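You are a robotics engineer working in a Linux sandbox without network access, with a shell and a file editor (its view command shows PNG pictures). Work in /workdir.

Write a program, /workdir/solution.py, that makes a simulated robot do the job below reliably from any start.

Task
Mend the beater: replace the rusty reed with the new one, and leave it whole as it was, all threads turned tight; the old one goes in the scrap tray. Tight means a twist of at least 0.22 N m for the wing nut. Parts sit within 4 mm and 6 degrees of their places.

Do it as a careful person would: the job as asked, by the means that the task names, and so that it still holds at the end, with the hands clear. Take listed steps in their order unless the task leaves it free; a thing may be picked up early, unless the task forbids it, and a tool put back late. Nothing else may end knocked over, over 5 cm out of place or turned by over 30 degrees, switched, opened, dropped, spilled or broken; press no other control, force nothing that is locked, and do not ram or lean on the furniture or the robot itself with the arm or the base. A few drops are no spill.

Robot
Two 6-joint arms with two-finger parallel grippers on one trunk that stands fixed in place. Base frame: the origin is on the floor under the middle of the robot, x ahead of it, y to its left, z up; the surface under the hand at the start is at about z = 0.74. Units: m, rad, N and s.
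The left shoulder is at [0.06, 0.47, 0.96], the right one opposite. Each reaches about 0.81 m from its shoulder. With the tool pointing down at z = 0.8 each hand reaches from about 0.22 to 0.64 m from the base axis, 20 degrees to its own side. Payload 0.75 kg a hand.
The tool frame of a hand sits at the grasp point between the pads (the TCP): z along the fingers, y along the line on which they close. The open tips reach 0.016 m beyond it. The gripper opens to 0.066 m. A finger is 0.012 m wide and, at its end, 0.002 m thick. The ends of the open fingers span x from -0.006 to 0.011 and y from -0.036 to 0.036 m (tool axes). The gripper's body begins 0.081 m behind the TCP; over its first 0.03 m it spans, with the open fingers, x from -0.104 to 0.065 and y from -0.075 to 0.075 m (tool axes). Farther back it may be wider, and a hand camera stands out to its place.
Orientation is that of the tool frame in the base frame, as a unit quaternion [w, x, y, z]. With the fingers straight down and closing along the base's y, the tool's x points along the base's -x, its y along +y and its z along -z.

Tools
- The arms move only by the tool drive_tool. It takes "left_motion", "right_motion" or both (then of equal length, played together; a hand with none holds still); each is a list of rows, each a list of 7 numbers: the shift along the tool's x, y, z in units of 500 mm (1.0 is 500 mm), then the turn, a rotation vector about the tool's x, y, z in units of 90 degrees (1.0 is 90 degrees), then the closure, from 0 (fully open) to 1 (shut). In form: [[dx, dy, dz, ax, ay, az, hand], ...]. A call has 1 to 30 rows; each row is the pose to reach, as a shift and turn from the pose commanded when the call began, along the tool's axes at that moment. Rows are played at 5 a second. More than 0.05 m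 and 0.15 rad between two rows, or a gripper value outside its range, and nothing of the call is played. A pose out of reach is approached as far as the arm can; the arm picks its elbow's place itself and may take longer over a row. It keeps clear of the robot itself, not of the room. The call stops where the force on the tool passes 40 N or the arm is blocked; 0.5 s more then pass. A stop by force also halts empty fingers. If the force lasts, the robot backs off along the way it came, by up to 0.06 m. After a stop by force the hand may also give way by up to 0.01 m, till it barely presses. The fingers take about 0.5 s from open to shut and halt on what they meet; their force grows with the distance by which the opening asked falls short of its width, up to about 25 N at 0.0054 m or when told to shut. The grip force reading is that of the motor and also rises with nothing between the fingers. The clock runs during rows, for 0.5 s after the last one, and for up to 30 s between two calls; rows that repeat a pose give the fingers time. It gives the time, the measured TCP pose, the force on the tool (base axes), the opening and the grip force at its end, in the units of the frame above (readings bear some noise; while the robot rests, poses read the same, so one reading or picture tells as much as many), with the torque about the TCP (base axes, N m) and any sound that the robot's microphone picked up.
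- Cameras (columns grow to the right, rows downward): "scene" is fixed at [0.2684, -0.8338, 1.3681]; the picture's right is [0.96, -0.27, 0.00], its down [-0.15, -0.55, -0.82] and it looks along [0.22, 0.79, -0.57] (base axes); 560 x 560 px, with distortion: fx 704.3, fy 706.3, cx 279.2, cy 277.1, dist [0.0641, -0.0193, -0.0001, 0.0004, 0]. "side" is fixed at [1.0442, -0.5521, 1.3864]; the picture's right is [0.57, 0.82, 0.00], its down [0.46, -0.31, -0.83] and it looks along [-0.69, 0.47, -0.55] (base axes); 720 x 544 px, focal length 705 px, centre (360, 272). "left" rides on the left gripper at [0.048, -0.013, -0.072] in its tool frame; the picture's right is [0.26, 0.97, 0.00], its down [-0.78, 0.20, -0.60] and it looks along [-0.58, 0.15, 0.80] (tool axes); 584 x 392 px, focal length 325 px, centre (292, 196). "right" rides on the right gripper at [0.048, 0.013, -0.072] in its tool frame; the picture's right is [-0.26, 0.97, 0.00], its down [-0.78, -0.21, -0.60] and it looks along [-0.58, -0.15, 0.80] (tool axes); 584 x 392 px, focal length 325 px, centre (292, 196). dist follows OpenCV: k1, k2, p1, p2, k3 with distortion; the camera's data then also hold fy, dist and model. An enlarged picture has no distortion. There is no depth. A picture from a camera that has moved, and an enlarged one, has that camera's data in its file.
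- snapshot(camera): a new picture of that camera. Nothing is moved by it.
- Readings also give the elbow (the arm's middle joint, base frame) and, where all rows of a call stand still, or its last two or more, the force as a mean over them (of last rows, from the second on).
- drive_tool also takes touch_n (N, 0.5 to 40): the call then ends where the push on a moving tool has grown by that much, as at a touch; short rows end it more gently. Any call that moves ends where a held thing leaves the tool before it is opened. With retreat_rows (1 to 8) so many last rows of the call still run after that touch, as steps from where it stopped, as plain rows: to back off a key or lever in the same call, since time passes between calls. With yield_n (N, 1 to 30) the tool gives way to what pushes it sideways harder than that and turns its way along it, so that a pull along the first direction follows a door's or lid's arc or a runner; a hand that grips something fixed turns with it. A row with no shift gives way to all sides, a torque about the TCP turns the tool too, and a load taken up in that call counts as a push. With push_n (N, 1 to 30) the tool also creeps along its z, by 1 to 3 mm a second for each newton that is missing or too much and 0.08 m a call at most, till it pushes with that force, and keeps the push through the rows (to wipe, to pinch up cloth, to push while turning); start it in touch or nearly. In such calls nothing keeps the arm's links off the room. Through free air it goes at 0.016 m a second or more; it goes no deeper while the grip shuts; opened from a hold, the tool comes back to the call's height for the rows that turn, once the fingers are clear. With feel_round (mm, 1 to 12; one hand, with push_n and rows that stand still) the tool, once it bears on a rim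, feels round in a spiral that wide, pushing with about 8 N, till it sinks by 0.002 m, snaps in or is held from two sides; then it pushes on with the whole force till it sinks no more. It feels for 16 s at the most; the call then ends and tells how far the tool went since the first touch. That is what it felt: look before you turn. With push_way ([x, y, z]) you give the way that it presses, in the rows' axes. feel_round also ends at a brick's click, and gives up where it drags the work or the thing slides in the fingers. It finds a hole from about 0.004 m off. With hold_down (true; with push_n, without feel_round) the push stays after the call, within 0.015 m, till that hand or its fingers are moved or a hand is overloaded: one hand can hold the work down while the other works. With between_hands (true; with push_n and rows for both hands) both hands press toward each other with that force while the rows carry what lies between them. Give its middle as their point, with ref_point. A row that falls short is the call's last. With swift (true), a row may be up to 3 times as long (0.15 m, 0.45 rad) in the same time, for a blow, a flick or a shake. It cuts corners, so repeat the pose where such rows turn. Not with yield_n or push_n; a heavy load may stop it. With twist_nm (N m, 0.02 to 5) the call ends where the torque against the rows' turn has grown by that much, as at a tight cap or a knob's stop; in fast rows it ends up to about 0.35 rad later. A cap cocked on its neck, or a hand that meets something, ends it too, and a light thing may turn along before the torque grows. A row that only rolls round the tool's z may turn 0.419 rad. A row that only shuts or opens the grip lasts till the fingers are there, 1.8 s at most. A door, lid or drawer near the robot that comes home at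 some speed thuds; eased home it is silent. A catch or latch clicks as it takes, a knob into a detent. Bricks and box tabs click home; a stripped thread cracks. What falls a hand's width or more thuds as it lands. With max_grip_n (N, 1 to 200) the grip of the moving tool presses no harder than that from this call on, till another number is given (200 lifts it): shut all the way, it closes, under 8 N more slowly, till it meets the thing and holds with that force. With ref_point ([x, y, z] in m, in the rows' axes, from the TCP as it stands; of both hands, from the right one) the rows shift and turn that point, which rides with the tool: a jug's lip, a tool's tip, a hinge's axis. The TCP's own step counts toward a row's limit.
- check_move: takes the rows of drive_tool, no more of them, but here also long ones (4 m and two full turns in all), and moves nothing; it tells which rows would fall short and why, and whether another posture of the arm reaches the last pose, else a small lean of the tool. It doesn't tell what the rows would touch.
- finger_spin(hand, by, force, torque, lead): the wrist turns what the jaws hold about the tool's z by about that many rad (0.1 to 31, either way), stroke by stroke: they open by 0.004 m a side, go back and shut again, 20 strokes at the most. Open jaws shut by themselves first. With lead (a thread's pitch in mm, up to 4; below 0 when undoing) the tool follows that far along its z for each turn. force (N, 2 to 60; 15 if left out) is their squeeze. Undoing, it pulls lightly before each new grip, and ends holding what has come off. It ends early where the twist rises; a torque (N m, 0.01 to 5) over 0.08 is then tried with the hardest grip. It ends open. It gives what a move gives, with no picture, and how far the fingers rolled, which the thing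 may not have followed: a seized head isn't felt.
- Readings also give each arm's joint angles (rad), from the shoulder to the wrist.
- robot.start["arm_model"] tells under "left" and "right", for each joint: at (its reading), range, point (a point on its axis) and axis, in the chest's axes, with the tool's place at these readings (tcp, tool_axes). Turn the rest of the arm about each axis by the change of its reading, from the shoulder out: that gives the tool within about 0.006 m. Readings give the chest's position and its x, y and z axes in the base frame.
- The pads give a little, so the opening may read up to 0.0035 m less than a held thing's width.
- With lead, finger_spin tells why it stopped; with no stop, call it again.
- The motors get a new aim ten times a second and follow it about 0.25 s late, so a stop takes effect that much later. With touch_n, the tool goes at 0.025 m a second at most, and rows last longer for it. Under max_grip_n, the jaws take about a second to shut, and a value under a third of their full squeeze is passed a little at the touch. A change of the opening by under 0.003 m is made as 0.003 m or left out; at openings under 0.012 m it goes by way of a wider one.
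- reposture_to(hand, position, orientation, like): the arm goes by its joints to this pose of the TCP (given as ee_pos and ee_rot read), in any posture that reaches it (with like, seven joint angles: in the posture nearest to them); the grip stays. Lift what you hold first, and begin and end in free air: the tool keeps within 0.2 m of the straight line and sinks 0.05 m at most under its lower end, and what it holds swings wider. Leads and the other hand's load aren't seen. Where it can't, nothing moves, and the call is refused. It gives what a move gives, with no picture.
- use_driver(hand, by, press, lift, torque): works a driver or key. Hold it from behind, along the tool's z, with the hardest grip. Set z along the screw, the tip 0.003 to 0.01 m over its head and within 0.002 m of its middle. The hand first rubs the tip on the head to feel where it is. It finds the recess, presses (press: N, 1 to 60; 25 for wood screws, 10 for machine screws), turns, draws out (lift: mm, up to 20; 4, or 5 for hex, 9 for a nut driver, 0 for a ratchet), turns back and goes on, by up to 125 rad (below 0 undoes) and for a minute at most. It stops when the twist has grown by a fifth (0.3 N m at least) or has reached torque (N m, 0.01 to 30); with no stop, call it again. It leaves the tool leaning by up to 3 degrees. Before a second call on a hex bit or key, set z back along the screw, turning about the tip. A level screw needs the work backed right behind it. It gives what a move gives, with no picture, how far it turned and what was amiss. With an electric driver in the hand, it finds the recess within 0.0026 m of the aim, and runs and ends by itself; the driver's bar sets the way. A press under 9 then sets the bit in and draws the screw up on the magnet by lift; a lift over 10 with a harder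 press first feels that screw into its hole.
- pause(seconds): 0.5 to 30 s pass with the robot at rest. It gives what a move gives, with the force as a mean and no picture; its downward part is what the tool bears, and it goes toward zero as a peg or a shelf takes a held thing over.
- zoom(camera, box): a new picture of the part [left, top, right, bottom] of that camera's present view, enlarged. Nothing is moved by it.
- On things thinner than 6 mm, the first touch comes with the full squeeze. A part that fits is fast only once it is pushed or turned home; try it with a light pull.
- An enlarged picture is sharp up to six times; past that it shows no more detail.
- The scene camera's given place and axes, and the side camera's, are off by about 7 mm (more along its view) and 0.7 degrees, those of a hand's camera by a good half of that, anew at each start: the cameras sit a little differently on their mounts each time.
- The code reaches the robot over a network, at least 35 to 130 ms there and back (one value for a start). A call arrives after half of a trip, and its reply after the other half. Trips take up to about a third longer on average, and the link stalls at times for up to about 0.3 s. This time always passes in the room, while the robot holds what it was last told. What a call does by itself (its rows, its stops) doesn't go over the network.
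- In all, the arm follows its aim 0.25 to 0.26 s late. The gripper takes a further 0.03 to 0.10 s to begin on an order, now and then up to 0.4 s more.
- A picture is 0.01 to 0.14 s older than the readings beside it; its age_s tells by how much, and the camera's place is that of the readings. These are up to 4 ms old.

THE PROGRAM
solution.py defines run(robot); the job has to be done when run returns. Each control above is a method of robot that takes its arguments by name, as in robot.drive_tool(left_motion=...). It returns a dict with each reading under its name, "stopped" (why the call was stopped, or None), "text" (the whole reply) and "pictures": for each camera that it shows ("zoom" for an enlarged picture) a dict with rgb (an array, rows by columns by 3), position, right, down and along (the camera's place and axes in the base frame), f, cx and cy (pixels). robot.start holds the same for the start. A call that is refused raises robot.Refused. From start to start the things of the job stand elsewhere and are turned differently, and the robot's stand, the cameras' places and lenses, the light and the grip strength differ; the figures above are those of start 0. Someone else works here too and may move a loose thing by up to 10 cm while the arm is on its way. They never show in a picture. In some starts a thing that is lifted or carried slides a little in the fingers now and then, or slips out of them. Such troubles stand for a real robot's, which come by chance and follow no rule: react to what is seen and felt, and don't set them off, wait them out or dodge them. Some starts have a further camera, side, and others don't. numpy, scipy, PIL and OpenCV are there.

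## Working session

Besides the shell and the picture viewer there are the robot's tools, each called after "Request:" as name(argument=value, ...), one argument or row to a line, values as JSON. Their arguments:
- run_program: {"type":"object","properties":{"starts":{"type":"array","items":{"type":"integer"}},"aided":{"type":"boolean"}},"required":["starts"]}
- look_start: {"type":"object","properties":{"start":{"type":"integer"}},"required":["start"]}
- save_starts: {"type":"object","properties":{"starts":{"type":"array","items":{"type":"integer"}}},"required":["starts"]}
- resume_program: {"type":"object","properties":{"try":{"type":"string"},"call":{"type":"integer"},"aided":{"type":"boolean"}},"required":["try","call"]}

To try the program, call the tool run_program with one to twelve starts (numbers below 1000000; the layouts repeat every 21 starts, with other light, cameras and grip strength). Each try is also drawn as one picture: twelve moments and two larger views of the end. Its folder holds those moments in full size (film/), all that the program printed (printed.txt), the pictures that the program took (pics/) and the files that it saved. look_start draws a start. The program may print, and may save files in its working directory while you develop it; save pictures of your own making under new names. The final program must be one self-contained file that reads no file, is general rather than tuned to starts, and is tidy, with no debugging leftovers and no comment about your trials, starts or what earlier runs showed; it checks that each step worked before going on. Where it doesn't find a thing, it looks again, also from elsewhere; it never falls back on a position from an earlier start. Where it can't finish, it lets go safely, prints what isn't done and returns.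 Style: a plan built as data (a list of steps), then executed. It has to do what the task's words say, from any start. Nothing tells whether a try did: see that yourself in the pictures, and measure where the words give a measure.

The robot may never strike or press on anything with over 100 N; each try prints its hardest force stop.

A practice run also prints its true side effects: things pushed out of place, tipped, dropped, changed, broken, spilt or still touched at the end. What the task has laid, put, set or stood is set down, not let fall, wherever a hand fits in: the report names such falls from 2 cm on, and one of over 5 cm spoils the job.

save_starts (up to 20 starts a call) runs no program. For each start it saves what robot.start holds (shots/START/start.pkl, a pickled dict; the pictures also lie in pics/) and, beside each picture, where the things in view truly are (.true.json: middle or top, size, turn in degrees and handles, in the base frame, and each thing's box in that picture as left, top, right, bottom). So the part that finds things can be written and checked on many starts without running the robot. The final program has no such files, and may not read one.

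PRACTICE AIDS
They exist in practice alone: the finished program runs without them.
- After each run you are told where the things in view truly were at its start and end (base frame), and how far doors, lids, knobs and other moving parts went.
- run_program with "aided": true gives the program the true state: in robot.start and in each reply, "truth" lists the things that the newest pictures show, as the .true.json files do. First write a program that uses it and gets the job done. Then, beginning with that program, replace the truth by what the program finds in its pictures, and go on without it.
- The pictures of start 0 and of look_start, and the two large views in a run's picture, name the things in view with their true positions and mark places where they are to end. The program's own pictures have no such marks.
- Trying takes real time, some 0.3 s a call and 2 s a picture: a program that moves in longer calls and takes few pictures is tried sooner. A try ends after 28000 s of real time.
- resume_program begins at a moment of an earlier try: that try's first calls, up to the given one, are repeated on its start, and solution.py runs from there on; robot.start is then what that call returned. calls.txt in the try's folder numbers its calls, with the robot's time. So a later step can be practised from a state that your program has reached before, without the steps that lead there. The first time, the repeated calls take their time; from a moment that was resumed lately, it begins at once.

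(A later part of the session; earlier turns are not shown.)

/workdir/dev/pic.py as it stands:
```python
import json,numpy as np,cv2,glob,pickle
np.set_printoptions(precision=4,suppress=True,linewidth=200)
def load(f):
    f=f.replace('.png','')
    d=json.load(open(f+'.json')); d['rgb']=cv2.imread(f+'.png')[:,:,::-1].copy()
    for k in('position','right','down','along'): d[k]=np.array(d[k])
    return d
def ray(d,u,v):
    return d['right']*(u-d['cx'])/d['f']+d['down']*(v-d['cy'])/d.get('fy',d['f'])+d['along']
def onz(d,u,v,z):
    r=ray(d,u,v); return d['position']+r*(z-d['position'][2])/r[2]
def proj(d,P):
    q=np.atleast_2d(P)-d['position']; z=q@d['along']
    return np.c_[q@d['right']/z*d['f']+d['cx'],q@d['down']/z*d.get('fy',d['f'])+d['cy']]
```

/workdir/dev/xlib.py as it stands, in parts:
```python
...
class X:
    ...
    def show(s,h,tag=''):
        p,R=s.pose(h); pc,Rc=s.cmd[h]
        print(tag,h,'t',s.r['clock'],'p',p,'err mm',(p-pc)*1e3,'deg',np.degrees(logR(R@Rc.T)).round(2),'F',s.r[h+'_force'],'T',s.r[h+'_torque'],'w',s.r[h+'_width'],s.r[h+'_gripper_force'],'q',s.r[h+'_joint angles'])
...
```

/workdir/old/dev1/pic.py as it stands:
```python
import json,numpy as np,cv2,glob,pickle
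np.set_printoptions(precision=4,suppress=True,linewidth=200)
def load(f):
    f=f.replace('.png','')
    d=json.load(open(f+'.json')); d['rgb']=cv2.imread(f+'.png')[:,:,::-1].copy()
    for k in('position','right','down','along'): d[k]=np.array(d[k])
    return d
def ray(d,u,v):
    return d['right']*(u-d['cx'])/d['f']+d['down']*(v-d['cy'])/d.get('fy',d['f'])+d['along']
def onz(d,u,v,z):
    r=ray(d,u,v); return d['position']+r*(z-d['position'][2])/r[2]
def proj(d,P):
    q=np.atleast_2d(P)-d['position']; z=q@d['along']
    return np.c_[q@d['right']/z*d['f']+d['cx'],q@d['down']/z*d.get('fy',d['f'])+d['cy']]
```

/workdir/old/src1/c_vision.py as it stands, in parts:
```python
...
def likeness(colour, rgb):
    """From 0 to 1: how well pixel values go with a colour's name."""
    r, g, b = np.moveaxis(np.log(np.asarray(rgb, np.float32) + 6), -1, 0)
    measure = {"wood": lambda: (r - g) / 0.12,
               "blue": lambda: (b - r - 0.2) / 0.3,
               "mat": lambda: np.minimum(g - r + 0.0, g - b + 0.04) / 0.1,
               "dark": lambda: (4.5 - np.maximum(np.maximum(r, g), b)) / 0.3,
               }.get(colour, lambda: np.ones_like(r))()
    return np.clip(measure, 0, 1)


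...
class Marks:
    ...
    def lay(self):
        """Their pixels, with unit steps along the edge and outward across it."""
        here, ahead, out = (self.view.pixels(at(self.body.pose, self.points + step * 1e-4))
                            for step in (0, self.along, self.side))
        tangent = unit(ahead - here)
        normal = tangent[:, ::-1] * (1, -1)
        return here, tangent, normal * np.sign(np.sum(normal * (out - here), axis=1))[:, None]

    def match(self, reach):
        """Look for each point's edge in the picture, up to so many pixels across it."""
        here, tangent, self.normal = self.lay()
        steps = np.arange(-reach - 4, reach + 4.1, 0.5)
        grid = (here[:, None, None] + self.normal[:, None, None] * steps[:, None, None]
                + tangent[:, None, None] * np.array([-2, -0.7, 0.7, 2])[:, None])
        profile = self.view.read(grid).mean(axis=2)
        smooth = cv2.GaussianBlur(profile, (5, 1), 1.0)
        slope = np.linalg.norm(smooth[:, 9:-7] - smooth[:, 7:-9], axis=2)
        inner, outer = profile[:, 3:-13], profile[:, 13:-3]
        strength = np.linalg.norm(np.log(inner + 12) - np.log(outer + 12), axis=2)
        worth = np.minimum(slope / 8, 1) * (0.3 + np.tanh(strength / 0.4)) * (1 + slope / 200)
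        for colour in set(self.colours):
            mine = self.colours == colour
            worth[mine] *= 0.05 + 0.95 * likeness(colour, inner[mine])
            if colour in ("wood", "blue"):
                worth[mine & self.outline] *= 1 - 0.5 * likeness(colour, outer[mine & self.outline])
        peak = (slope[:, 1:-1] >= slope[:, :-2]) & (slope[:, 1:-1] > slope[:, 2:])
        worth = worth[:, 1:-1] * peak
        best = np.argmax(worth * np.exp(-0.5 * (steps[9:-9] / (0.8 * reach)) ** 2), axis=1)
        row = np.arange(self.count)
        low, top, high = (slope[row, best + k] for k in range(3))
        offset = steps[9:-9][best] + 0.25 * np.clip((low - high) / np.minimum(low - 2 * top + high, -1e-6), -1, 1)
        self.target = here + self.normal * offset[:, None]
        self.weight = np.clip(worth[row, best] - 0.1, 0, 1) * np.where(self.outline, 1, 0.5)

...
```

```bash
cd /workdir; cat > src/a_geom.py <<'E'
import itertools

import cv2
import numpy as np
from scipy.linalg import block_diag
from scipy.spatial import ConvexHull
from scipy.spatial.transform import Rotation

MM = 1e-3
DEG = np.pi / 180
X, Y, Z = np.eye(3)


class Trouble(Exception):
    """A step did not work."""


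# ---------------------------------------------------------------- poses

def turn(vector):
    return cv2.Rodrigues(np.array(vector, float))[0]


def turn_of(matrix):
    return Rotation.from_matrix(matrix[:3, :3]).as_rotvec()


def pose(place=(0, 0, 0), axes=None):
    result = np.eye(4)
    result[:3, 3] = place
    if axes is not None:
        result[:3, :3] = axes
    return result


def turned(vector):
    return pose(axes=turn(vector))


def flat(x, y, z, yaw):
    return pose((x, y, z), turn(Z * yaw))


def inv(p):
    return pose(-p[:3, :3].T @ p[:3, 3], p[:3, :3].T)


def at(p, points):
    return np.asarray(points, float) @ p[:3, :3].T + p[:3, 3]


def nudged(p, step):
    """The pose shifted by step[:3] and turned about its own origin by step[3:] (outer axes)."""
    return pose(p[:3, 3] + step[:3], turn(step[3:]) @ p[:3, :3])


def gap(a, b):
    """The step that takes pose a to pose b."""
    return np.r_[b[:3, 3] - a[:3, 3], turn_of(b[:3, :3] @ a[:3, :3].T)]


def raised(p, height):
    return pose(Z * height) @ p


def yaw_of(p):
    return np.arctan2(p[1, 0], p[0, 0])


def tilt_of(p):
    return np.arccos(np.clip(p[2, 2], -1, 1))


def wrapped(angle, period=2 * np.pi):
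    return (angle + period / 2) % period - period / 2


def norm(v):
    return float(np.linalg.norm(v))


def unit(v):
    return v / np.maximum(np.linalg.norm(v, axis=-1, keepdims=True), 1e-12)


def doubts(across=0.0, up=0.0, tilt=0.0, yaw=0.0):
    """Standard deviations of a pose, from mm and degrees."""
    return np.array([across * MM, across * MM, up * MM, tilt * DEG, tilt * DEG, yaw * DEG])
E
cat > src/b_shapes.py <<'E'


# ---------------------------------------------------------------- shapes

class Part:
    """A convex piece: its bounding planes and its edges, each with the normals of its two faces."""

    def __init__(self, corners, colour=None, rounding=0.0):
        self.corners = np.asarray(corners, float) * MM
        self.colour, self.rounding = colour, rounding * MM
        hull = ConvexHull(self.corners)
        self.planes = np.unique(hull.equations.round(6), axis=0)
        edges = []
        for i, others in enumerate(hull.neighbors if colour else ()):
            for j in others:
                n1, n2 = hull.equations[i, :3], hull.equations[j, :3]
                if i < j and n1 @ n2 < 0.999:
                    a, b = set(hull.simplices[i]) & set(hull.simplices[j])
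                    edges.append([self.corners[a], self.corners[b], n1, n2])
        self.edges = np.reshape(edges, (-1, 4, 3))


def box(xs, ys, zs, colour=None, rounding=0.0):
    """A box from its spans in mm; a single number stands for plus and minus that much."""
    spans = [(-s, s) if np.isscalar(s) else s for s in (xs, ys, zs)]
    return Part(list(itertools.product(*spans)), colour, rounding)


def rod(radius, y, zs, colour):
    angles = np.linspace(0, 2 * np.pi, 20, endpoint=False)
    return Part([(radius * np.cos(a), y + radius * np.sin(a), z) for a in angles for z in zs], colour)


def bar(low, high, colour):
    """One of a reed's two long bars, with its chamfers."""
    outline = [(6, low + 2), (6, high - 2), (4, high), (4, low)]
    return Part([(s * x, y, z) for x, z in outline for s in (-1, 1) for y in (-114, 114)], colour)


def reed_shape(colour):
    return [bar(0, 12, colour), bar(78, 90, colour), box(2, 112, (12, 78))]


def wing(side):
    outline = [(6, 3), (11.7, 3), (20, 11.5), (20, 18.1), (17.3, 20.9), (12.1, 20.9), (6, 11.7)]
    return Part([(x, side * y, z) for y, z in outline for x in (-1.9, 1.9)], "metal", 0.4)


def finger(side):
    """A finger in the tool's frame, with the hand shut."""
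    def blade(*sections):
        return [(x, side * y, z) for xs, ys, z in sections for x in xs for y in ys]
    tip, middle = ((-1.4, 8.6), (-0.4, 1.1), 15.4), ((-15.2, 16.4), (3.2, 18.9), -25)
    return [Part(blade(tip, middle), "dark"), Part(blade(middle, ((-24, 26), (3, 27), -42), ((-24, 26), (3, 27), -70)))]


# The things of the job have their origin under their middle, y along their length and z up.
FRAME = [box(45, 150.2, (0, 16.3), "wood", 1.8),
         box(17, 116, (16, 42.5), "wood", 0.6),
         box(17, (116, 142), (16, 111), "wood", 0.8),
         box(17, (-142, -116), (16, 111), "wood", 0.8),
         rod(3, 129, (111, 147), "metal"), rod(3, -129, (111, 147), "metal")]
CAP = [box(17, 146, (0, 24), "wood", 0.5)]
NUT = [rod(7.3, 0, (0, 11), "metal"), wing(1), wing(-1)]
BLOCK = [box(28, 70, (0, 10), "wood", 1), box(17, 70, (10, 28), "wood", 0.6)]
TRAY = [box(62.5, 135, (0, 25), "grey", 1)]

PALM = [box(25, 76, (-100, -66)), box(45, 38, (-215, -81)), box((-105, 66), 26, (-150, -81))]
LINKS = {1: [box((-35, 85), 45, (0, 335))], 2: [box(35, 40, (-30, 325))]}
E
cat > src/c_belief.py <<'E'


# ---------------------------------------------------------------- what is known, and how well

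class Belief:
    """One Gaussian over the errors of all poses: arms, cameras and things."""

    def __init__(self):
        self.things, self.cov = [], np.zeros((0, 0))

    def add(self, thing, doubt):
        thing.slot = slice(len(self.cov), len(self.cov) + len(doubt))
        self.cov = block_diag(self.cov, np.diag(np.square(doubt)))
        self.things.append(thing)

    def state(self):
        return [thing.value for thing in self.things], self.cov.copy()

    def restore(self, state, step=None):
        """Go back to an earlier state, and on from it by a step."""
        for thing, value in zip(self.things, state[0]):
            thing.value = value if step is None else thing.stepped(value, step[thing.slot])
        self.cov = state[1].copy()


class Thing:
    """A shape at an uncertain pose (its value) on the parent that carries it."""

    def __init__(self, belief, name, shape=(), parent=None, value=np.eye(4), doubt=np.zeros(6)):
        self.belief, self.name, self.shape, self.parent, self.value = belief, name, shape, parent, value
        self.found = True
        belief.add(self, doubt)

    stepped = staticmethod(nudged)

    @property
    def pose(self):
        return self.parent.pose @ self.value if self.parent else self.value

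    def own_rates(self):
        axes = self.parent.pose[:3, :3] if self.parent else np.eye(3)
        return np.block([[axes, np.cross(self.pose[:3, 3], axes.T).T], [0 * axes, axes]])

    def rates(self):
        """How it shifts (taken at the base's origin) and turns with each error."""
        rates = self.parent.rates() if self.parent else np.zeros((6, len(self.belief.cov)))
        rates[:, self.slot] = self.own_rates()
        return rates

    def rates_from(self, other):
        """The same as seen from another thing, with the shift taken at its own origin."""
        rates = self.rates() - other.rates()
        rates[:3] -= np.cross(self.pose[:3, 3], rates[3:].T).T
        return rates

    def spread_from(self, other):
        rates = self.rates_from(other)
        return np.sqrt(np.abs(np.diag(rates @ self.belief.cov @ rates.T)))

    def hang_on(self, parent):
        """From now on it rides with this parent."""
        rates, value = self.rates(), inv(parent.pose) @ self.pose
        self.parent, self.value = parent, value
        change = np.eye(len(self.belief.cov))
        change[self.slot] = np.linalg.solve(self.own_rates(), rates - parent.rates())
        self.belief.cov = change @ self.belief.cov @ change.T

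    def loosen(self, doubt):
        self.belief.cov[self.slot, self.slot] += np.diag(np.square(doubt))

    def place(self, value, doubt, parent=None):
        """Forget where it was: it is now at this pose on its parent."""
        self.parent, self.value = parent or self.parent, value
        self.belief.cov[self.slot] = self.belief.cov[:, self.slot] = 0
        self.loosen(doubt)

    def pin(self, value, doubt):
        """Take it as measured that it is at this pose on its parent; inf leaves a direction open."""
        known = np.flatnonzero(np.isfinite(doubt))
        rows, cov = self.slot.start + known, self.belief.cov
        gain = cov[:, rows] @ np.linalg.inv(cov[np.ix_(rows, rows)] + np.diag(np.square(doubt[known]) + 1e-14))
        self.belief.restore(self.belief.state(), gain @ gap(self.value, value)[known])
        self.belief.cov = cov - gain @ cov[rows]

    def solids(self):
        return [(self.shape, self.pose)] if self.shape and self.found else []

    def rides_on(self, other):
        return self is other or bool(self.parent and self.parent.rides_on(other))
E
cat > src/d_vision.py <<'E'


# ---------------------------------------------------------------- seeing

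def likeness(colour, rgb):
    """From 0 to 1: how well pixel values go with a colour's name."""
    r, g, b = np.moveaxis(np.log(np.asarray(rgb, np.float32) + 6), -1, 0)
    green = np.minimum(g - r, g - b + 0.04)
    measure = {"wood": lambda: (r - g) / 0.12,
               "blue": lambda: (b - r - 0.2) / 0.3,
               "mat": lambda: green / 0.1,
               "metal": lambda: 1.3 - green / 0.1,
               "grey": lambda: np.minimum(1.3 - green / 0.1, 2 - np.abs(r - b) / 0.2),
               "dark": lambda: (4.5 - np.maximum(np.maximum(r, g), b)) / 0.3}[colour]()
    return np.clip(measure, 0, 1)


def blocked(eye, points, solids, swell=0.0):
    """Which of the sight lines from the eye to the points pass through one of the solids."""
    hit = np.zeros(len(points), bool)
    for shape, where in solids:
        own_eye, ways = (eye - where[:3, 3]) @ where[:3, :3], (points - eye) @ where[:3, :3]
        for part in shape:
            start = part.planes[:, :3] @ own_eye + part.planes[:, 3] - swell
            rate = ways @ part.planes[:, :3].T
            rate[np.abs(rate) < 1e-9] = 1e-9
            share = -start / rate
            enter = np.where(rate < 0, share, 0).max(axis=1).clip(0)
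            leave = np.where(rate > 0, share, 1).min(axis=1).clip(None, 1)
            hit |= enter < leave
    return hit


class View:
    """A picture, free of distortion, and the camera that took it."""

    def __init__(self, picture, camera):
        self.camera = camera
        self.focal = np.array([picture["f"], picture.get("fy", picture["f"])], float)
        self.centre = np.array([picture["cx"], picture["cy"]], float)
        rgb = np.ascontiguousarray(picture["rgb"])
        if np.any(picture.get("dist", 0)):
            lens = np.array([[self.focal[0], 0, self.centre[0]], [0, self.focal[1], self.centre[1]], [0, 0, 1]])
            rgb = cv2.undistort(rgb, lens, np.asarray(picture["dist"], float))
        self.centre -= 0.5
        self.rgb = rgb.astype(np.float32)
        self.size = np.array(rgb.shape[1::-1])
        self.blurred = {}

    def pixels(self, points, eye=None):
        local = at(inv(self.camera.pose if eye is None else eye), points)
        return local[..., :2] / np.maximum(local[..., 2:], 1e-3) * self.focal + self.centre

    def inside(self, pixels, margin=3):
        return np.all((pixels > margin) & (pixels < self.size - 1 - margin), axis=-1)

    def read(self, pixels, image=None):
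        grid = pixels.reshape(len(pixels), -1, 2).astype(np.float32)
        image = self.rgb if image is None else image
        values = cv2.remap(image, grid, None, cv2.INTER_LINEAR, borderMode=cv2.BORDER_CONSTANT)
        return values.reshape(pixels.shape[:-1] + image.shape[2:])

    def tint(self, colour, blur):
        """The blurred likeness of the picture to a colour and to the mat."""
        if (colour, blur) not in self.blurred:
            both = np.dstack([likeness(colour, self.rgb), likeness("mat", self.rgb)])
            self.blurred[colour, blur] = cv2.GaussianBlur(both, (0, 0), blur * 0.6)
        return self.blurred[colour, blur]

    def hidden(self, points, margin=0.0):
        """Which of the points the robot or a thing hides from the camera."""
        eye, hand = self.camera.pose[:3, 3], self.camera.parent
        things = [thing for thing in self.camera.belief.things if thing is not hand]
        rough = [solid for thing in things if thing.name in ROBOT_PARTS for solid in thing.solids()]
        fine = [solid for thing in things if thing.name not in ROBOT_PARTS for solid in thing.solids()]
        return blocked(eye, points, rough, margin) | blocked(eye, points, fine, -0.1 * MM)


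ROBOT_PARTS = ("left", "right", "finger")


class Marks:
    """Points on those edges of a thing that a view should show."""

    def __init__(self, view, thing, spacing=5, anywhere=False):
        self.view, self.thing = view, thing
        where = thing.pose
        eye = at(inv(where), view.camera.pose[:3, 3])
        a, b, n1, n2 = np.moveaxis(np.concatenate([part.edges for part in thing.shape]), 1, 0)
        part = np.concatenate([[i] * len(p.edges) for i, p in enumerate(thing.shape)]).astype(int)
        front1, front2 = (np.sum(unit(eye - a) * n, axis=1) for n in (n1, n2))
        outline = (front1 > 0) != (front2 > 0)
        crease = (np.minimum(front1, front2) > 0.12) & (np.sum(n1 * n2, axis=1) < 0.5)
        along, out, length = unit(b - a), unit(n1 + n2), np.linalg.norm(b - a, axis=1)
        side = unit(np.cross(along, eye - a))
        side *= np.sign(np.sum(side * out, axis=1))[:, None]
        inset = np.array([p.rounding for p in thing.shape])[part, None] * (
            np.where(outline[:, None], side, out) - n1 - n2)
        distance = np.maximum(np.linalg.norm(eye - (a + b) / 2, axis=1), 0.06)
        counts = np.clip(length * view.focal[0] / distance / spacing, 1, 100).astype(int) * (outline | crease)
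        edge = np.repeat(np.arange(len(a)), counts)
        share = (np.arange(len(edge)) - (np.cumsum(counts) - counts)[edge] + 0.5) / counts[edge]
        points = (a + inset)[edge] + (b - a)[edge] * share[:, None]
        probes = at(where, points + out[edge] * MM)
        if anywhere:
            keep = ~blocked(view.camera.pose[:3, 3], probes, [(thing.shape, where)], -0.1 * MM)
        else:
            keep = view.inside(view.pixels(probes), 5)
            keep[keep] = ~view.hidden(probes[keep], 0 if thing.name == "finger" else 0.7 * MM)
        self.edge, self.points, self.count = edge[keep], points[keep], int(keep.sum())
        self.along, self.side, self.outline = along[self.edge], side[self.edge], outline[self.edge]
        self.colours = np.array([p.colour for p in thing.shape])[part[self.edge]]

    def lay(self):
        """Their pixels, with unit steps along the edge and outward across it."""
        steps = np.stack([0 * self.along, self.along, self.side]) * 1e-4
        here, ahead, out = self.view.pixels(at(self.thing.pose, self.points + steps))
        tangent = unit(ahead - here)
        normal = tangent[:, ::-1] * (1, -1)
        return here, tangent, normal * np.sign(np.sum(normal * (out - here), axis=1))[:, None]

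    def match(self, reach):
        """Look for each point's edge in the picture, up to so many pixels across it."""
        here, tangent, self.normal = self.lay()
        steps = np.arange(-reach - 4, reach + 4.1, 0.5)
        grid = (here[:, None, None] + self.normal[:, None, None] * steps[:, None, None]
                + tangent[:, None, None] * np.array([-2, -0.7, 0.7, 2])[:, None])
        profile = self.view.read(np.clip(grid, 0, self.view.size - 1)).mean(axis=2)
        smooth = cv2.GaussianBlur(profile, (5, 1), 1.0)
        slope = np.linalg.norm(smooth[:, 9:-7] - smooth[:, 7:-9], axis=2)
        inner, outer = profile[:, 3:-13], profile[:, 13:-3]
        strength = np.linalg.norm(np.log(inner + 12) - np.log(outer + 12), axis=2)
        worth = np.minimum(slope / 8, 1) * (0.3 + np.tanh(strength / 0.4)) * (1 + slope / 200)
        for colour in set(self.colours):
            mine = self.colours == colour
            worth[mine] *= 0.05 + 0.95 * likeness(colour, inner[mine])
            if colour in ("wood", "blue", "grey"):
                worth[mine & self.outline] *= 1 - 0.5 * likeness(colour, outer[mine & self.outline])
        peak = (slope[:, 1:-1] >= slope[:, :-2]) & (slope[:, 1:-1] > slope[:, 2:])
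        worth = worth[:, 1:-1] * peak
        best = np.argmax(worth * np.exp(-0.5 * (steps[9:-9] / (0.8 * reach)) ** 2), axis=1)
        row = np.arange(self.count)
        low, top, high = (slope[row, best + k] for k in range(3))
        offset = steps[9:-9][best] + 0.25 * np.clip((low - high) / np.minimum(low - 2 * top + high, -1e-6), -1, 1)
        self.target = here + self.normal * offset[:, None]
        self.worth = np.clip(worth[row, best] - 0.1, 0, 1)

    def misfit(self):
        """Pixels by which the points miss their edges, how that changes with the thing's pose, and their weights."""
        camera, where = self.view.camera.pose, self.thing.pose
        points = at(where, self.points)
        local = at(inv(camera), points)
        miss = np.sum((self.view.pixels(points) - self.target) * self.normal, axis=1)
        across = self.normal * self.view.focal / local[:, 2:]
        rate = np.c_[across, -np.sum(across * local[:, :2], axis=1) / local[:, 2]] @ camera[:3, :3].T
        self.per_mm = self.view.focal[0] / local[:, 2] * MM
        shared = np.bincount(self.edge)[self.edge] * (0.2 ** 2 + (0.15 * self.per_mm) ** 2) / 2
        weight = self.worth * np.where(self.outline, 1, 0.5) / (0.5 ** 2 + shared)
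        return miss, np.c_[rate, np.cross(points - where[:3, 3], rate)], weight

    def hits(self):
        """For each point of the outline, whether it lies on an edge of the picture."""
        miss = self.misfit()[0]
        return ((np.abs(miss) < np.maximum(1.2, 0.5 * self.per_mm)) & (self.worth > 0.15))[self.outline]


class Sighting:
    """The belief as it would be if these things show in the view near where a step of the errors takes them."""

    def __init__(self, view, things, step, reach):
        belief = view.camera.belief
        before = belief.state()
        self.marks, self.surprise, cov = [], 0.0, before[1]
        for reach in (reach, max(0.6 * reach, 3), 3, 2.5):
            belief.restore(before, step)
            self.marks = [marks for marks in (Marks(view, thing) for thing in things) if marks.count]
            for marks in self.marks:
                marks.match(reach)
            for _ in range(3 if self.marks else 0):
                info, pull = np.zeros_like(cov), np.zeros(len(cov))
                for marks in self.marks:
                    miss, rate, weight = marks.misfit()
                    weight /= (1 + (miss / (0.3 * reach)) ** 2) ** 2
                    rates = marks.thing.rates_from(view.camera)
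                    info += rates.T @ (rate.T * weight @ rate) @ rates
                    pull -= rates.T @ (rate.T @ (miss * weight))
                keep = np.linalg.inv(np.eye(len(cov)) + info @ before[1])
                force = keep @ (info @ step + pull)
                step, cov = before[1] @ force, before[1] @ keep
                self.surprise = float(step @ force)
                belief.restore(before, step)
        hits = np.concatenate([marks.hits() for marks in self.marks] + [[]])
        self.count, self.share = len(hits), hits.sum() / max(len(hits), 1)
        self.score = hits.sum() - 0.6 * (len(hits) - hits.sum()) - 0.5 * self.surprise
        self.state = belief.state()[0], (cov + cov.T) / 2
        belief.restore(before)


def guesses(view, things, keep=3):
    """Steps of the errors to begin a fit from: none, and where that is too unsure, the best by the colours."""
    cov, pivot = view.camera.belief.cov, things[0].pose[:3, 3]
    rates = things[0].rates_from(view.camera)
    spread = rates @ cov @ rates.T + 1e-12 * np.eye(6)
    root, chance = np.linalg.cholesky(spread), np.random.default_rng(0)
    marks = [m for m in (Marks(view, thing, 9, anywhere=True) for thing in things) if m.count]
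    points = np.concatenate([at(m.thing.pose, m.points[m.outline]) for m in marks])
    normals = np.concatenate([m.lay()[2][m.outline] for m in marks])
    colours = np.concatenate([m.colours[m.outline] for m in marks])
    some = chance.permutation(len(points))[:90]
    points, normals, colours = points[some], normals[some], colours[some]

    def pixels(draws):
        steps = draws @ root.T
        axes = Rotation.from_rotvec(steps[:, 3:]).as_matrix()
        return view.pixels((points - pivot) @ axes.transpose(0, 2, 1) + pivot + steps[:, None, :3])

    def rated(draws, blur):
        here, score = pixels(draws), -0.15 * np.sum(draws ** 2, axis=1)
        for colour in set(colours):
            mine, image = colours == colour, view.tint(colour, blur)
            inner, outer = (view.read(here[:, mine] + s * blur * normals[mine], image) for s in (-1, 1))
            score += np.sum(inner[..., 0] * (1.05 - outer[..., 0] + 0.6 * outer[..., 1]), axis=1)
        return here, score

    draws = chance.normal(size=(40, 6))
    unsure = np.median(np.linalg.norm(pixels(draws) - pixels(0 * draws[:1]), axis=2))
    found = [(np.zeros(len(cov)), float(np.clip(2.5 * unsure, 3, 8)))]
    if unsure < 2.5:
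        return found
    size = np.ptp(view.pixels(points), axis=0).max()
    blur = int(np.clip(min(unsure / 3, size / 6), 2, 12))
    draws = 1.25 * chance.normal(size=(int(np.clip(150 * (unsure / blur) ** 2, 600, 9000)), 6))
    here, score = rated(draws, blur)
    for _ in range(keep):
        best = np.argmax(score)
        score[np.abs(here - here[best]).mean(axis=(1, 2)) < 1.5 * blur] = -np.inf
        draw = draws[best]
        for fine in (blur, max(blur // 2, 2), max(blur // 3, 2), 2):
            near = draw + chance.normal(size=(250, 6)) * min(1.2 * fine / unsure, 0.6)
            near[0] = draw
            draw = near[np.argmax(rated(near, fine)[1])]
        found.append((cov @ rates.T @ np.linalg.solve(spread, root @ draw), 5.0))
    return found


def sight(view, things):
    """The best sighting of things that belong together."""
    return max((Sighting(view, things, step, reach) for step, reach in guesses(view, things)), key=lambda s: s.score)
E
cat > src/e_arm.py <<'E'


# ---------------------------------------------------------------- the arms

UPPER_ARM, FOREARM, HAND_LENGTH = np.array([0.0595, 0, 0.3]), 0.3, 0.2
JOINT_AXES = np.array([Z, Y, Y, Z, Y, Z])
JOINT_RANGE = np.array([(-1.7, 1.7), (-1.2, 1.17), (0.55, 2.7), (-1.9, 1.9), (0.3, 2.12), (-2.92, 2.92)])
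WEIGHTS = {1: ((0.02, 0, 0.2), 8.0), 2: ((0, 0, 0.15), 7.0), 5: ((0.01, 0, 0.09), 6.0)}    # link: where, N
DROOP = np.array([0, 20, 9, 0, 0, 0]) * 1e-3            # rad by which the joints rest beyond their aim,
DRAG = np.array([1.6, 13, 6, 2.8, 2.5, 4]) * 1e-3       # by which they trail it,
JERK = np.array([1.2, 3, 3.5, 2, 2.5, 2.5]) * 1e-3      # and by which a small step of theirs comes out amiss
SLACK = np.array([0.8, 1, 1.2, 2.5, 2, 1.5]) * 1e-3     # rad of the readings' error that change with posture
FULL_OPENING = 0.066
DOWN = turned(Y * np.pi)


def links(q):
    """The frames after each of the six joints, and the tool's, from the shoulder."""
    frames, here = [], np.eye(4)
    for angle, axis, reach in zip(q, JOINT_AXES, (0 * Z, 0 * Z, UPPER_ARM, FOREARM * Z, 0 * Z, 0 * Z)):
        here = here @ pose(reach, turn(axis * angle))
        frames.append(here)
    return np.array(frames + [here @ pose(HAND_LENGTH * Z)])


def joint_rates(frames, point):
    """How a point of the tool shifts, and the tool turns, with each joint."""
    axes = np.einsum("jab,jb->ja", frames[:6, :3, :3], JOINT_AXES)
    return np.r_[np.cross(axes, point - frames[:6, :3, 3]).T, axes.T]


def joints_for(tool):
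    """Joint angles for a tool pose seen from the shoulder, elbow up; the arm is straight where it is too far."""
    wrist = tool[:3, 3] - HAND_LENGTH * tool[:3, 2]
    out, upper = np.hypot(*wrist[:2]), norm(UPPER_ARM)
    bend = np.arccos(np.clip((wrist @ wrist - upper ** 2 - FOREARM ** 2) / (2 * upper * FOREARM), -1, 1))
    kink = np.arctan2(UPPER_ARM[0], UPPER_ARM[2])
    lean = np.arctan2(out, wrist[2]) - np.arctan2(FOREARM * np.sin(bend), upper + FOREARM * np.cos(bend))
    q = [np.arctan2(wrist[1], wrist[0]), lean - kink, bend + kink]
    rest = (turn(Z * q[0]) @ turn(Y * (q[1] + q[2]))).T @ tool[:3, :3]
    return np.r_[q, np.arctan2(rest[1, 2], rest[0, 2]), np.arccos(np.clip(rest[2, 2], -1, 1)),
                 np.arctan2(rest[2, 1], -rest[2, 0])]


class Arm(Thing):
    """An arm, as the tool's true pose. Its value: the joint readings' offsets, their slack, and their sag by load."""

    def __init__(self, belief, side, link):
        self.link, self.sign = link, 1 if side == "left" else -1
        self.shoulder = np.array([0.06, 0.47 * self.sign, 0.96])
        foot = Thing(belief, "shoulder", value=pose(self.shoulder), doubt=doubts(1.2, 1.2, 0.15))
        doubt = np.r_[0.012, 0.014, 0.012, 0.025, 0.014, 0.06, SLACK, 0, 0.0012, 0.003, 0.008, 0.008, 0]
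        super().__init__(belief, side, PALM, foot, np.zeros(18), doubt)
        self.fingers = [Thing(belief, "finger", finger(s), self) for s in (-1, 1)]
        s = -self.sign
        mount = np.c_[(-0.256 * s, 0.9667, 0), (-0.7757, -0.2054 * s, -0.5967), (-0.5768, -0.1527 * s, 0.8025)]
        mount = pose((0.048, 0.0129 * s, -0.0723), Rotation.from_matrix(mount).as_matrix())
        self.camera = Thing(belief, side + " camera", (), self, mount, doubts(2.2, 2.2, 0.25, 0.25))
        self.joints = self.aim = self.cached = self.load = None
        self.offset, self.way, self.opening = DROOP.copy(), np.zeros(6), FULL_OPENING

    stepped = staticmethod(np.add)

    def read(self, reply):
        """Take in the readings."""
        q = np.array(reply[self.name + "_joint angles"])[[0, 1, 3, 4, 5, 6]]
        q *= (-1, 1, 1, -1, 1, -1) if self.name == "left" else 1
        frames = links(q)
        rates = joint_rates(frames, frames[-1, :3, 3])[:3]
        miss = reply[self.name + "_ee_pos"] - self.shoulder - frames[-1, :3, 3]
        q += rates.T @ np.linalg.solve(rates @ rates.T + 0.02 * np.eye(3), miss)
        if self.joints is not None:
            kept = np.exp(-norm((q - self.joints) * (1, 1, 1, 1, 1, 0.1)) / 0.4 - 0.01)
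            scale = np.ones(len(self.belief.cov))
            scale[self.slot][6:12] = kept
            self.belief.cov *= np.outer(scale, scale)
            self.value = self.value * scale[self.slot]
            self.loosen(np.r_[np.zeros(6), SLACK * np.sqrt(1 - kept ** 2), np.zeros(6)])
        self.joints, self.cached = q, None
        self.torques = sum(joint_rates(frames, at(frames[i], where))[2] * -weight * (np.arange(6) <= i)
                           for i, (where, weight) in WEIGHTS.items()) - (0, 6, 2.7, 0, 0, 0)
        self.width = reply[self.name + "_width"]
        for s, thing in zip((-1, 1), self.fingers):
            thing.value = pose(Y * s * self.width / 2)

    @property
    def errors(self):
        return self.value[:6] + self.value[6:12] + self.value[12:] * self.torques

    @property
    def frames(self):
        if self.cached is None or self.cached[0] is not self.value:
            self.cached = self.value, links(self.joints + self.errors)
        return self.parent.pose @ self.cached[1]

    @property
    def pose(self):
        return self.frames[-1]

    def own_rates(self):
        rates = joint_rates(self.frames, np.zeros(3))
        return np.c_[rates, rates, rates * self.torques]

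    def solids(self):
        frames = self.frames
        return [(PALM, frames[-1])] + [(shape, frames[i]) for i, shape in LINKS.items()]

    def solve(self, target):
        """The joint readings at which the tool would truly be at this pose."""
        return joints_for(inv(self.parent.pose) @ target) - self.errors

    def ease(self, target):
        """How far (rad) the joints stay from their limits at this pose; below zero it is out of reach."""
        q = self.solve(target)
        return min((q - JOINT_RANGE[:, 0]).min(), (JOINT_RANGE[:, 1] - q).min())

    def commanded(self, aim=None):
        return pose(self.shoulder) @ links(self.aim if aim is None else aim)[-1]

    def synchronise(self):
        """Make the commanded pose a known one."""
        self.aim, self.offset = self.joints - DROOP, DROOP.copy()
        x, y, z, w = Rotation.from_matrix(self.commanded()[:3, :3]).as_quat()
        self.link.call("reposture_to", hand=self.name, position=self.commanded()[:3, 3].tolist(),
                       orientation=[float(v) for v in (w, x, y, z)])

    def drive(self, aims, openings=None, **options):
        """Play joint aims, a row each; gives why the robot stopped, if it did."""
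        openings = np.broadcast_to(self.opening if openings is None else openings, len(aims))
        size = 30 if abs(aims[-1][5] - self.aim[5]) < 3.1 else 15
        for first in range(0, len(aims), size):
            start, rows = inv(self.commanded()), []
            for aim, opening in zip(aims[first:first + size], openings[first:]):
                step = start @ self.commanded(aim)
                rows.append(np.r_[step[:3, 3] / 0.5, turn_of(step) / (np.pi / 2), 1 - opening / FULL_OPENING].tolist())
                last, self.opening = aim, float(opening)
            stopped = self.link.call("drive_tool", **{self.name + "_motion": rows}, **options)["stopped"]
            self.aim = self.joints - self.offset if stopped else last
            if stopped:
                return stopped
        return None

    def follow(self, path, holds=1, free=True, **options):
        """Lead the joints through readings, aiming past each by what its friction keeps back."""
        aims, here, before = [], self.joints, self.aim
        for q in path:
            moves = np.abs(q - here) > 0.0012
            self.way, here = np.where(moves, np.sign(q - here), self.way), np.where(moves, q, here)
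            aim = here - self.offset + DRAG * self.way
            step = gap(self.commanded(before), self.commanded(aim))
            count = int(max(norm(step[:3]) / 0.047, norm(step[3:]) / 0.14)) + 1
            aims += [before + (aim - before) * (i + 1) / count for i in range(count)]
            before = aim
        stopped = self.drive(aims + [before] * holds, **options)
        if free and not stopped:
            self.offset = self.joints - self.aim + DRAG * self.way
        return stopped

    def line(self, target, speed=0.1, **options):
        """Take the tool straight to a pose (m/s)."""
        start = self.pose
        step = gap(start, target)
        count = int(max(norm(step[:3]) / speed, norm(step[3:]) / min(6 * speed, 0.55)) * 5) + 1
        path = [self.solve(nudged(start, step * (i + 1) / count)) for i in range(count)]
        if any(np.abs(b - a).max() > 0.6 for a, b in zip([self.joints] + path, path)):
            raise Trouble(f"the {self.name} arm cannot go straight there")
        return self.follow(path, **options)

    def swing(self, q, speed=0.18):
        """Take the joints straight to these readings."""
        distance = norm(links(q)[-1, :3, 3] - links(self.joints)[-1, :3, 3])
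        count = int(max(distance / speed, np.abs(q - self.joints).max() / 0.55) * 5) + 1
        self.offset = (self.offset + DROOP) / 2
        return self.follow([self.joints + (q - self.joints) * (i + 1) / count for i in range(count)])

    def roll(self, angle, pace=0.4, **options):
        """Turn the tool about its own axis."""
        count, self.way[5] = int(abs(angle) / pace) + 1, np.sign(angle)
        steps = [Z[2] * np.eye(6)[5] * angle * (i + 1) / count for i in range(count)]
        return self.drive([self.aim + step for step in steps], **options)

    def grip(self, opening, rows=1, **options):
        return self.drive([self.aim] * rows, opening, **options)

    def misses(self, target, points):
        """By how much points of the tool and its turn miss a pose, and how that changes with each joint."""
        frames = self.frames
        now = at(frames[-1], points)
        rates = [joint_rates(frames, point) for point in now]
        return (np.r_[(at(target, points) - now).ravel(), gap(frames[-1], target)[3:]],
                np.concatenate([r[:3] for r in rates] + [rates[0][3:]]))

    def settle(self, target, points=((0, 0, 0),), across=0.8, up=1.5, lean=1.0, tries=8):
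        """Work the tool's points to within so many mm of their places, by as few joints as will do."""
        allowed = np.r_[np.tile((across, across, up), len(points)) * MM, [lean * DEG] * 3]
        for attempt in range(tries + 1):
            miss, rates = self.misses(target, points)
            miss, rates = miss / allowed, rates / allowed[:, None]
            if attempt == tries or np.linalg.norm(miss.reshape(-1, 3), axis=1).max() < 1:
                break
            choices = []
            for used in itertools.product((0, 1), repeat=6):
                part = rates * used
                step = np.linalg.solve(part.T @ part + 100 * np.eye(6), part.T @ miss)
                jerk = JERK * np.where(np.sign(step) == self.way, 1, 1.6)
                if any(used) and np.all(np.abs(step[np.flatnonzero(used)]) > 0.0012):
                    choices.append((norm(part @ step - miss) ** 2 + 0.5 * np.sum((part * jerk) ** 2), step))
            if not choices:
                break
            self.follow([self.joints + min(choices, key=lambda c: c[0])[1]])
        return np.linalg.norm(miss.reshape(-1, 3), axis=1).max()


class Link:
    """The robot, with both arms kept up to date from each of its replies."""

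    def __init__(self, robot, belief):
        self.robot, self.reply = robot, robot.start
        self.arms = [Arm(belief, side, self) for side in ("left", "right")]
        for arm in self.arms:
            arm.read(robot.start)

    def call(self, tool, **arguments):
        reply = getattr(self.robot, tool)(**arguments)
        if "left_ee_pos" in reply:
            self.reply = reply
            for arm in self.arms:
                arm.read(reply)
        return reply
E
cat > dev/env.py <<'E'
import glob,sys
sys.path.insert(0,'/workdir/dev')
from pic import load
import pickle,json,time
for f in sorted(glob.glob('/workdir/src/*.py')): exec(compile(open(f).read(),f,'exec'))
exec(open('/workdir/dev/draw.py').read())
np.set_printoptions(precision=2,suppress=True,linewidth=200)
E
cat > dev/draw.py <<'E'
def draw(view,marks,scale=1,im=None):
    if im is None: im=cv2.resize(view.rgb.clip(0,255).astype(np.uint8),None,fx=scale,fy=scale,interpolation=cv2.INTER_CUBIC)
    for m in marks:
        here=m.lay()[0]; miss=m.misfit()[0]
        for p,e,w,o,pm in zip(here,miss,m.worth,m.outline,m.per_mm):
            c=(0,255,0) if (abs(e)<max(1.2,.5*pm) and w>0.15) else (255,0,255)
            if not o: c=(0,255,255) if c==(0,255,0) else (120,0,255)
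            q=((p+0.5)*scale-0.5).round().astype(int)
            cv2.rectangle(im,tuple(int(a) for a in q),tuple(int(a) for a in q+(1 if scale>1 else 0)),c,-1)
    return im
def campose(p): return pose(p['position'],Rotation.from_matrix(np.c_[p['right'],p['down'],p['along']]).as_matrix())
def sheet(ims,cols,f,maxw=1800):
    w=max(i.shape[1] for i in ims);h=max(i.shape[0] for i in ims)
    M=np.zeros((h*((len(ims)+cols-1)//cols),w*cols,3),np.uint8)
    for k,i in enumerate(ims): M[k//cols*h:k//cols*h+i.shape[0],k%cols*w:k%cols*w+i.shape[1]]=i
    if M.shape[1]>maxw: M=cv2.resize(M,(maxw,int(M.shape[0]*maxw/M.shape[1])),interpolation=cv2.INTER_AREA)
    cv2.imwrite(f,M[:,:,::-1])
E
python -c "exec(open('dev/env.py').read())"; ls shots/0/pics; python - <<'E'
import pickle
for i in range(21):
    s=pickle.load(open(f'/workdir/shots/{i}/start.pkl','rb')); print(i,s['left_ee_pos'],s['right_ee_pos'],s['pictures']['scene']['position'],s['pictures']['scene']['rgb'].shape,round(s['pictures']['scene']['f']))
print({k:type(v) for k,v in s['pictures']['scene'].items()})
E
```

```text
000_left.json
000_left.png
000_left.true.json
000_right.json
000_right.png
000_right.true.json
000_scene.json
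000_scene.png
000_scene.true.json
000_side.json
000_side.png
000_side.true.json
0 [0.3458, 0.0653, 1.016] [0.2869, -0.2065, 1.1454] [ 0.2684 -0.8338  1.3681] (560, 560, 3) 704
1 [0.2761, 0.0853, 1.0824] [0.2954, -0.1946, 1.1167] [ 0.1391 -0.6836  1.3788] (560, 560, 3) 575
2 [0.347, 0.0604, 1.016] [0.2965, -0.1923, 1.1225] [ 0.2567 -0.7297  1.4512] (560, 560, 3) 643
3 [0.3058, 0.1779, 1.1032] [0.282, -0.0607, 1.0532] [0.1009 1.0643 1.5871] (560, 560, 3) 741
4 [0.3251, 0.1374, 1.0453] [0.3751, -0.1821, 1.0168] [0.9856 0.3572 1.4476] (560, 560, 3) 586
5 [0.3137, 0.163, 1.1033] [0.2779, -0.0768, 1.055] [0.2277 0.6784 1.5185] (560, 560, 3) 574
6 [0.3147, 0.1612, 1.088] [0.3336, -0.1142, 1.016] [1.0058 0.5152 1.3741] (560, 560, 3) 555
7 [0.292, 0.1996, 1.1394] [0.3418, -0.0829, 1.0162] [1.4543 0.2808 2.1597] (560, 560, 3) 741
8 [0.2988, 0.1881, 1.0998] [0.3285, -0.1274, 1.0169] [1.0869 0.1301 1.4904] (560, 560, 3) 602
9 [0.2879, 0.0011, 1.0155] [0.3117, -0.2785, 1.0819] [1.309  0.4031 1.5363] (560, 560, 3) 741
10 [0.3432, 0.0801, 1.0158] [0.3284, -0.2597, 1.1049] [1.4841 0.0728 2.0828] (560, 560, 3) 741
11 [0.2826, 0.0599, 1.0514] [0.3636, -0.2047, 1.0175] [ 0.9738 -0.0368  1.5824] (560, 560, 3) 585
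12 [0.321, 0.148, 1.0176] [0.2716, -0.0981, 1.0861] [0.0547 1.0961 1.5344] (560, 560, 3) 741
13 [0.2843, 0.049, 1.0723] [0.2884, -0.2044, 1.108] [-0.0779 -0.9543  1.5801] (560, 560, 3) 741
14 [0.3442, 0.0772, 1.016] [0.2862, -0.207, 1.1095] [ 0.1416 -0.7099  1.4043] (560, 560, 3) 577
15 [0.3734, 0.1861, 1.0169] [0.3302, -0.1237, 1.0371] [1.0674 0.3975 1.3818] (560, 560, 3) 580
16 [0.2796, 0.0699, 1.0683] [0.3521, -0.2247, 1.0513] [0.1648 0.622  1.4803] (560, 560, 3) 605
17 [0.3422, 0.0832, 1.016] [0.296, -0.1935, 1.1145] [1.2223 0.0962 1.8499] (560, 560, 3) 741
18 [0.3165, 0.1576, 1.0763] [0.3119, -0.1657, 1.0416] [-0.1323 -0.407   1.5032] (560, 560, 3) 648
19 [0.278, 0.0788, 1.051] [0.3233, -0.1408, 1.0168] [ 1.1667 -0.2631  1.8063] (560, 560, 3) 741
20 [0.2768, 0.0823, 1.0683] [0.3737, -0.1848, 1.0173] [1.0026 0.0317 1.5423] (560, 560, 3) 656
{'position': <class 'numpy.ndarray'>, 'right': <class 'numpy.ndarray'>, 'down': <class 'numpy.ndarray'>, 'along': <class 'numpy.ndarray'>, 'f': <class 'float'>, 'cx': <class 'float'>, 'cy': <class 'float'>, 'fy': <class 'float'>, 'dist': <class 'numpy.ndarray'>, 'model': <class 'str'>, 'age_s': <class 'float'>, 'rgb': <class 'numpy.ndarray'>}
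```

```bash
cd /workdir; cat > /tmp/l.py <<'E'
import json,glob,numpy as np,cv2,pickle
T={}
for i in range(21):
    d={}
    for f in glob.glob(f'shots/{i}/pics/*.true.json'):
        for t in json.load(open(f))['things']: d[(t['name'],tuple(t.get('centre',t.get('top'))))]=t
    T[i]=list(d.values())
pickle.dump(T,open('dev/layouts.pkl','wb'))
S=500; ims=[]
for i,L in T.items():
    im=np.full((330,560,3),255,np.uint8); P=lambda p:np.round(np.c_[(0.66-p[:,1])*S,(0.86-p[:,0])*S]).astype(np.int32)
    B=[t for t in L if t['name']=='loom beater'][0]['centre']
    for t in L:
        if 'centre' not in t: continue
        a=np.radians(t['yaw']); R=np.array([[np.cos(a),-np.sin(a)],[np.sin(a),np.cos(a)]])
        c=np.array([(1,1),(1,-1),(-1,-1),(-1,1)])*t['size'][:2]/2@R.T+t['centre'][:2]
        cv2.polylines(im,[P(c)],True,(255,0,0) if 'new' in t['name'] else (0,0,0))
        if t['name']=='beater leaflet': lf=(np.sort(c[:,0])[:2]-B[0]).round(3),(np.sort(c[:,1])[[0,3]]-B[1]).round(2)
    cv2.line(im,*map(tuple,P(np.array([[B[0]-.256,B[1]-.3],[B[0]-.256,1]]))),(0,160,0)); cv2.line(im,*map(tuple,P(np.array([[B[0]-.256,B[1]-.3],[1,B[1]-.3]]))),(0,160,0))
    for s in(1,-1): cv2.circle(im,tuple(P(np.array([[.06,.47*s]]))[0]),int(.56*S),(0,0,255))
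    cv2.putText(im,str(i),(5,20),0,.7,(0,0,0)); cv2.rectangle(im,(0,0),(559,329),(200,200,200)); ims.append(im); print(i,B,lf)
ims+=[0*im]*3
cv2.imwrite('/tmp/m.png',cv2.resize(np.vstack([np.hstack(ims[k:k+4]) for k in range(0,24,4)]),None,fx=.85,fy=.85,interpolation=cv2.INTER_AREA))
E
python /tmp/l.py
```

```text
Traceback (most recent call last):
  File "/tmp/l.py", line 21, in <module>
    cv2.putText(im,str(i),(5,20),0,.7,(0,0,0)); cv2.rectangle(im,(0,0),(559,329),(200,200,200)); ims.append(im); print(i,B,lf)
                                                                                                                           ^^
NameError: name 'lf' is not defined. Did you mean: 'f'?
```

View /tmp/m.png

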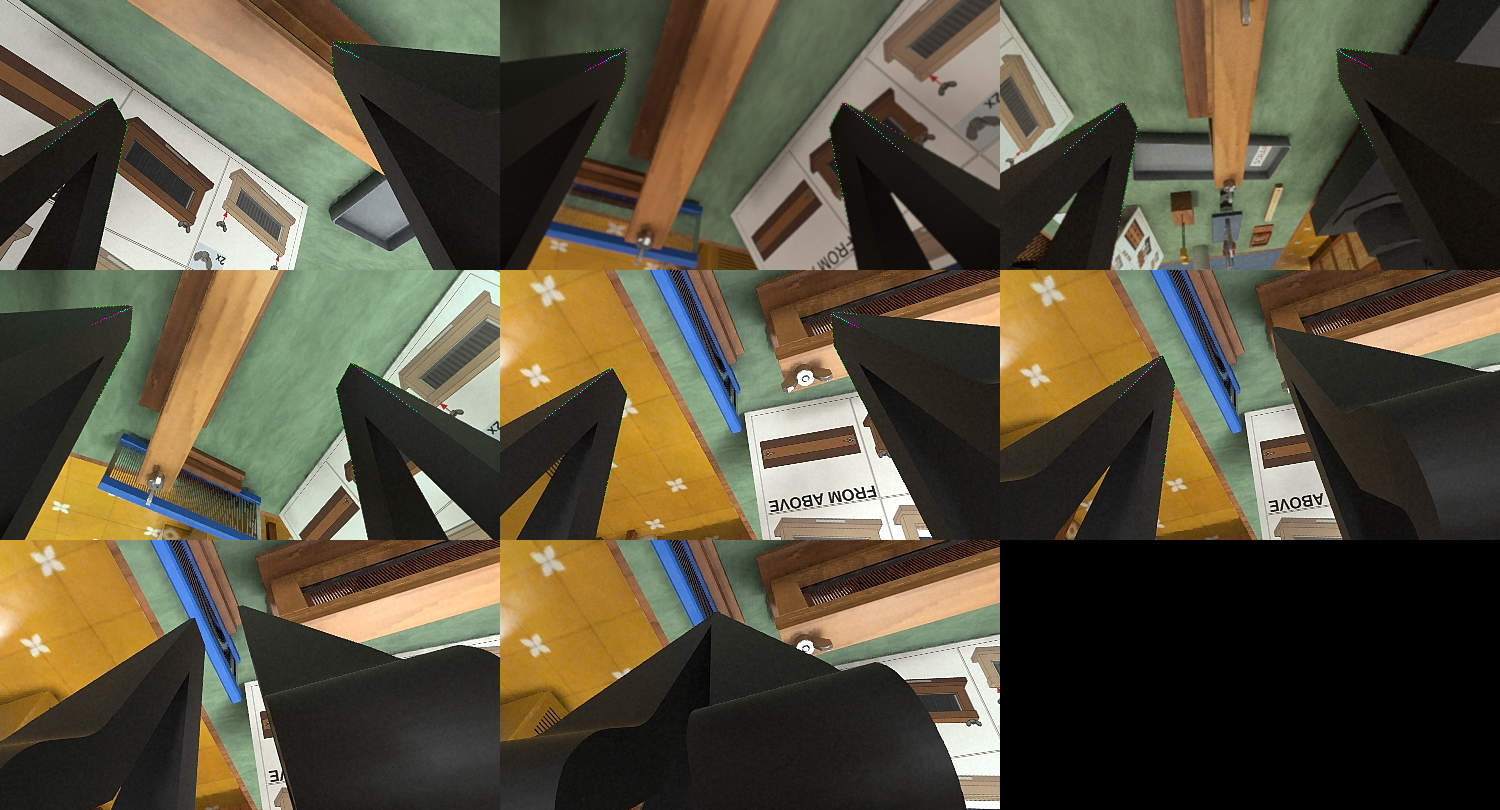

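```bash
cd /workdir; sed -i "s/^    for t in L:/    lf=None\n    for t in L:/" /tmp/l.py; python /tmp/l.py
```

```text
0 [0.51, -0.155, 0.813] None
1 [0.51, -0.105, 0.813] None
2 [0.46, -0.105, 0.813] (array([0.171, 0.193]), array([-0.16,  0.27]))
3 [0.46, 0.045, 0.813] None
4 [0.46, -0.055, 0.813] (array([0.156, 0.222]), array([-0.2 ,  0.25]))
5 [0.46, 0.045, 0.813] None
6 [0.41, 0.045, 0.813] (array([0.203, 0.225]), array([-0.28,  0.15]))
7 [0.41, 0.045, 0.813] (array([0.182, 0.204]), array([-0.16,  0.27]))
8 [0.46, 0.045, 0.813] None
9 [0.46, -0.155, 0.813] None
10 [0.46, -0.105, 0.813] None
11 [0.46, -0.055, 0.813] (array([0.11 , 0.176]), array([-0.17,  0.27]))
12 [0.46, 0.045, 0.813] (array([0.135, 0.15 ]), array([-0.25,  0.18]))
13 [0.46, -0.105, 0.813] None
14 [0.56, -0.155, 0.813] None
15 [0.46, 0.045, 0.813] None
16 [0.46, -0.055, 0.813] None
17 [0.46, -0.105, 0.813] (array([0.122, 0.166]), array([-0.23,  0.2 ]))
18 [0.41, -0.005, 0.813] (array([0.116, 0.16 ]), array([-0.23,  0.2 ]))
19 [0.46, -0.055, 0.813] (array([0.146, 0.168]), array([-0.23,  0.2 ]))
20 [0.46, -0.055, 0.813] (array([0.156, 0.178]), array([-0.14,  0.29]))
```

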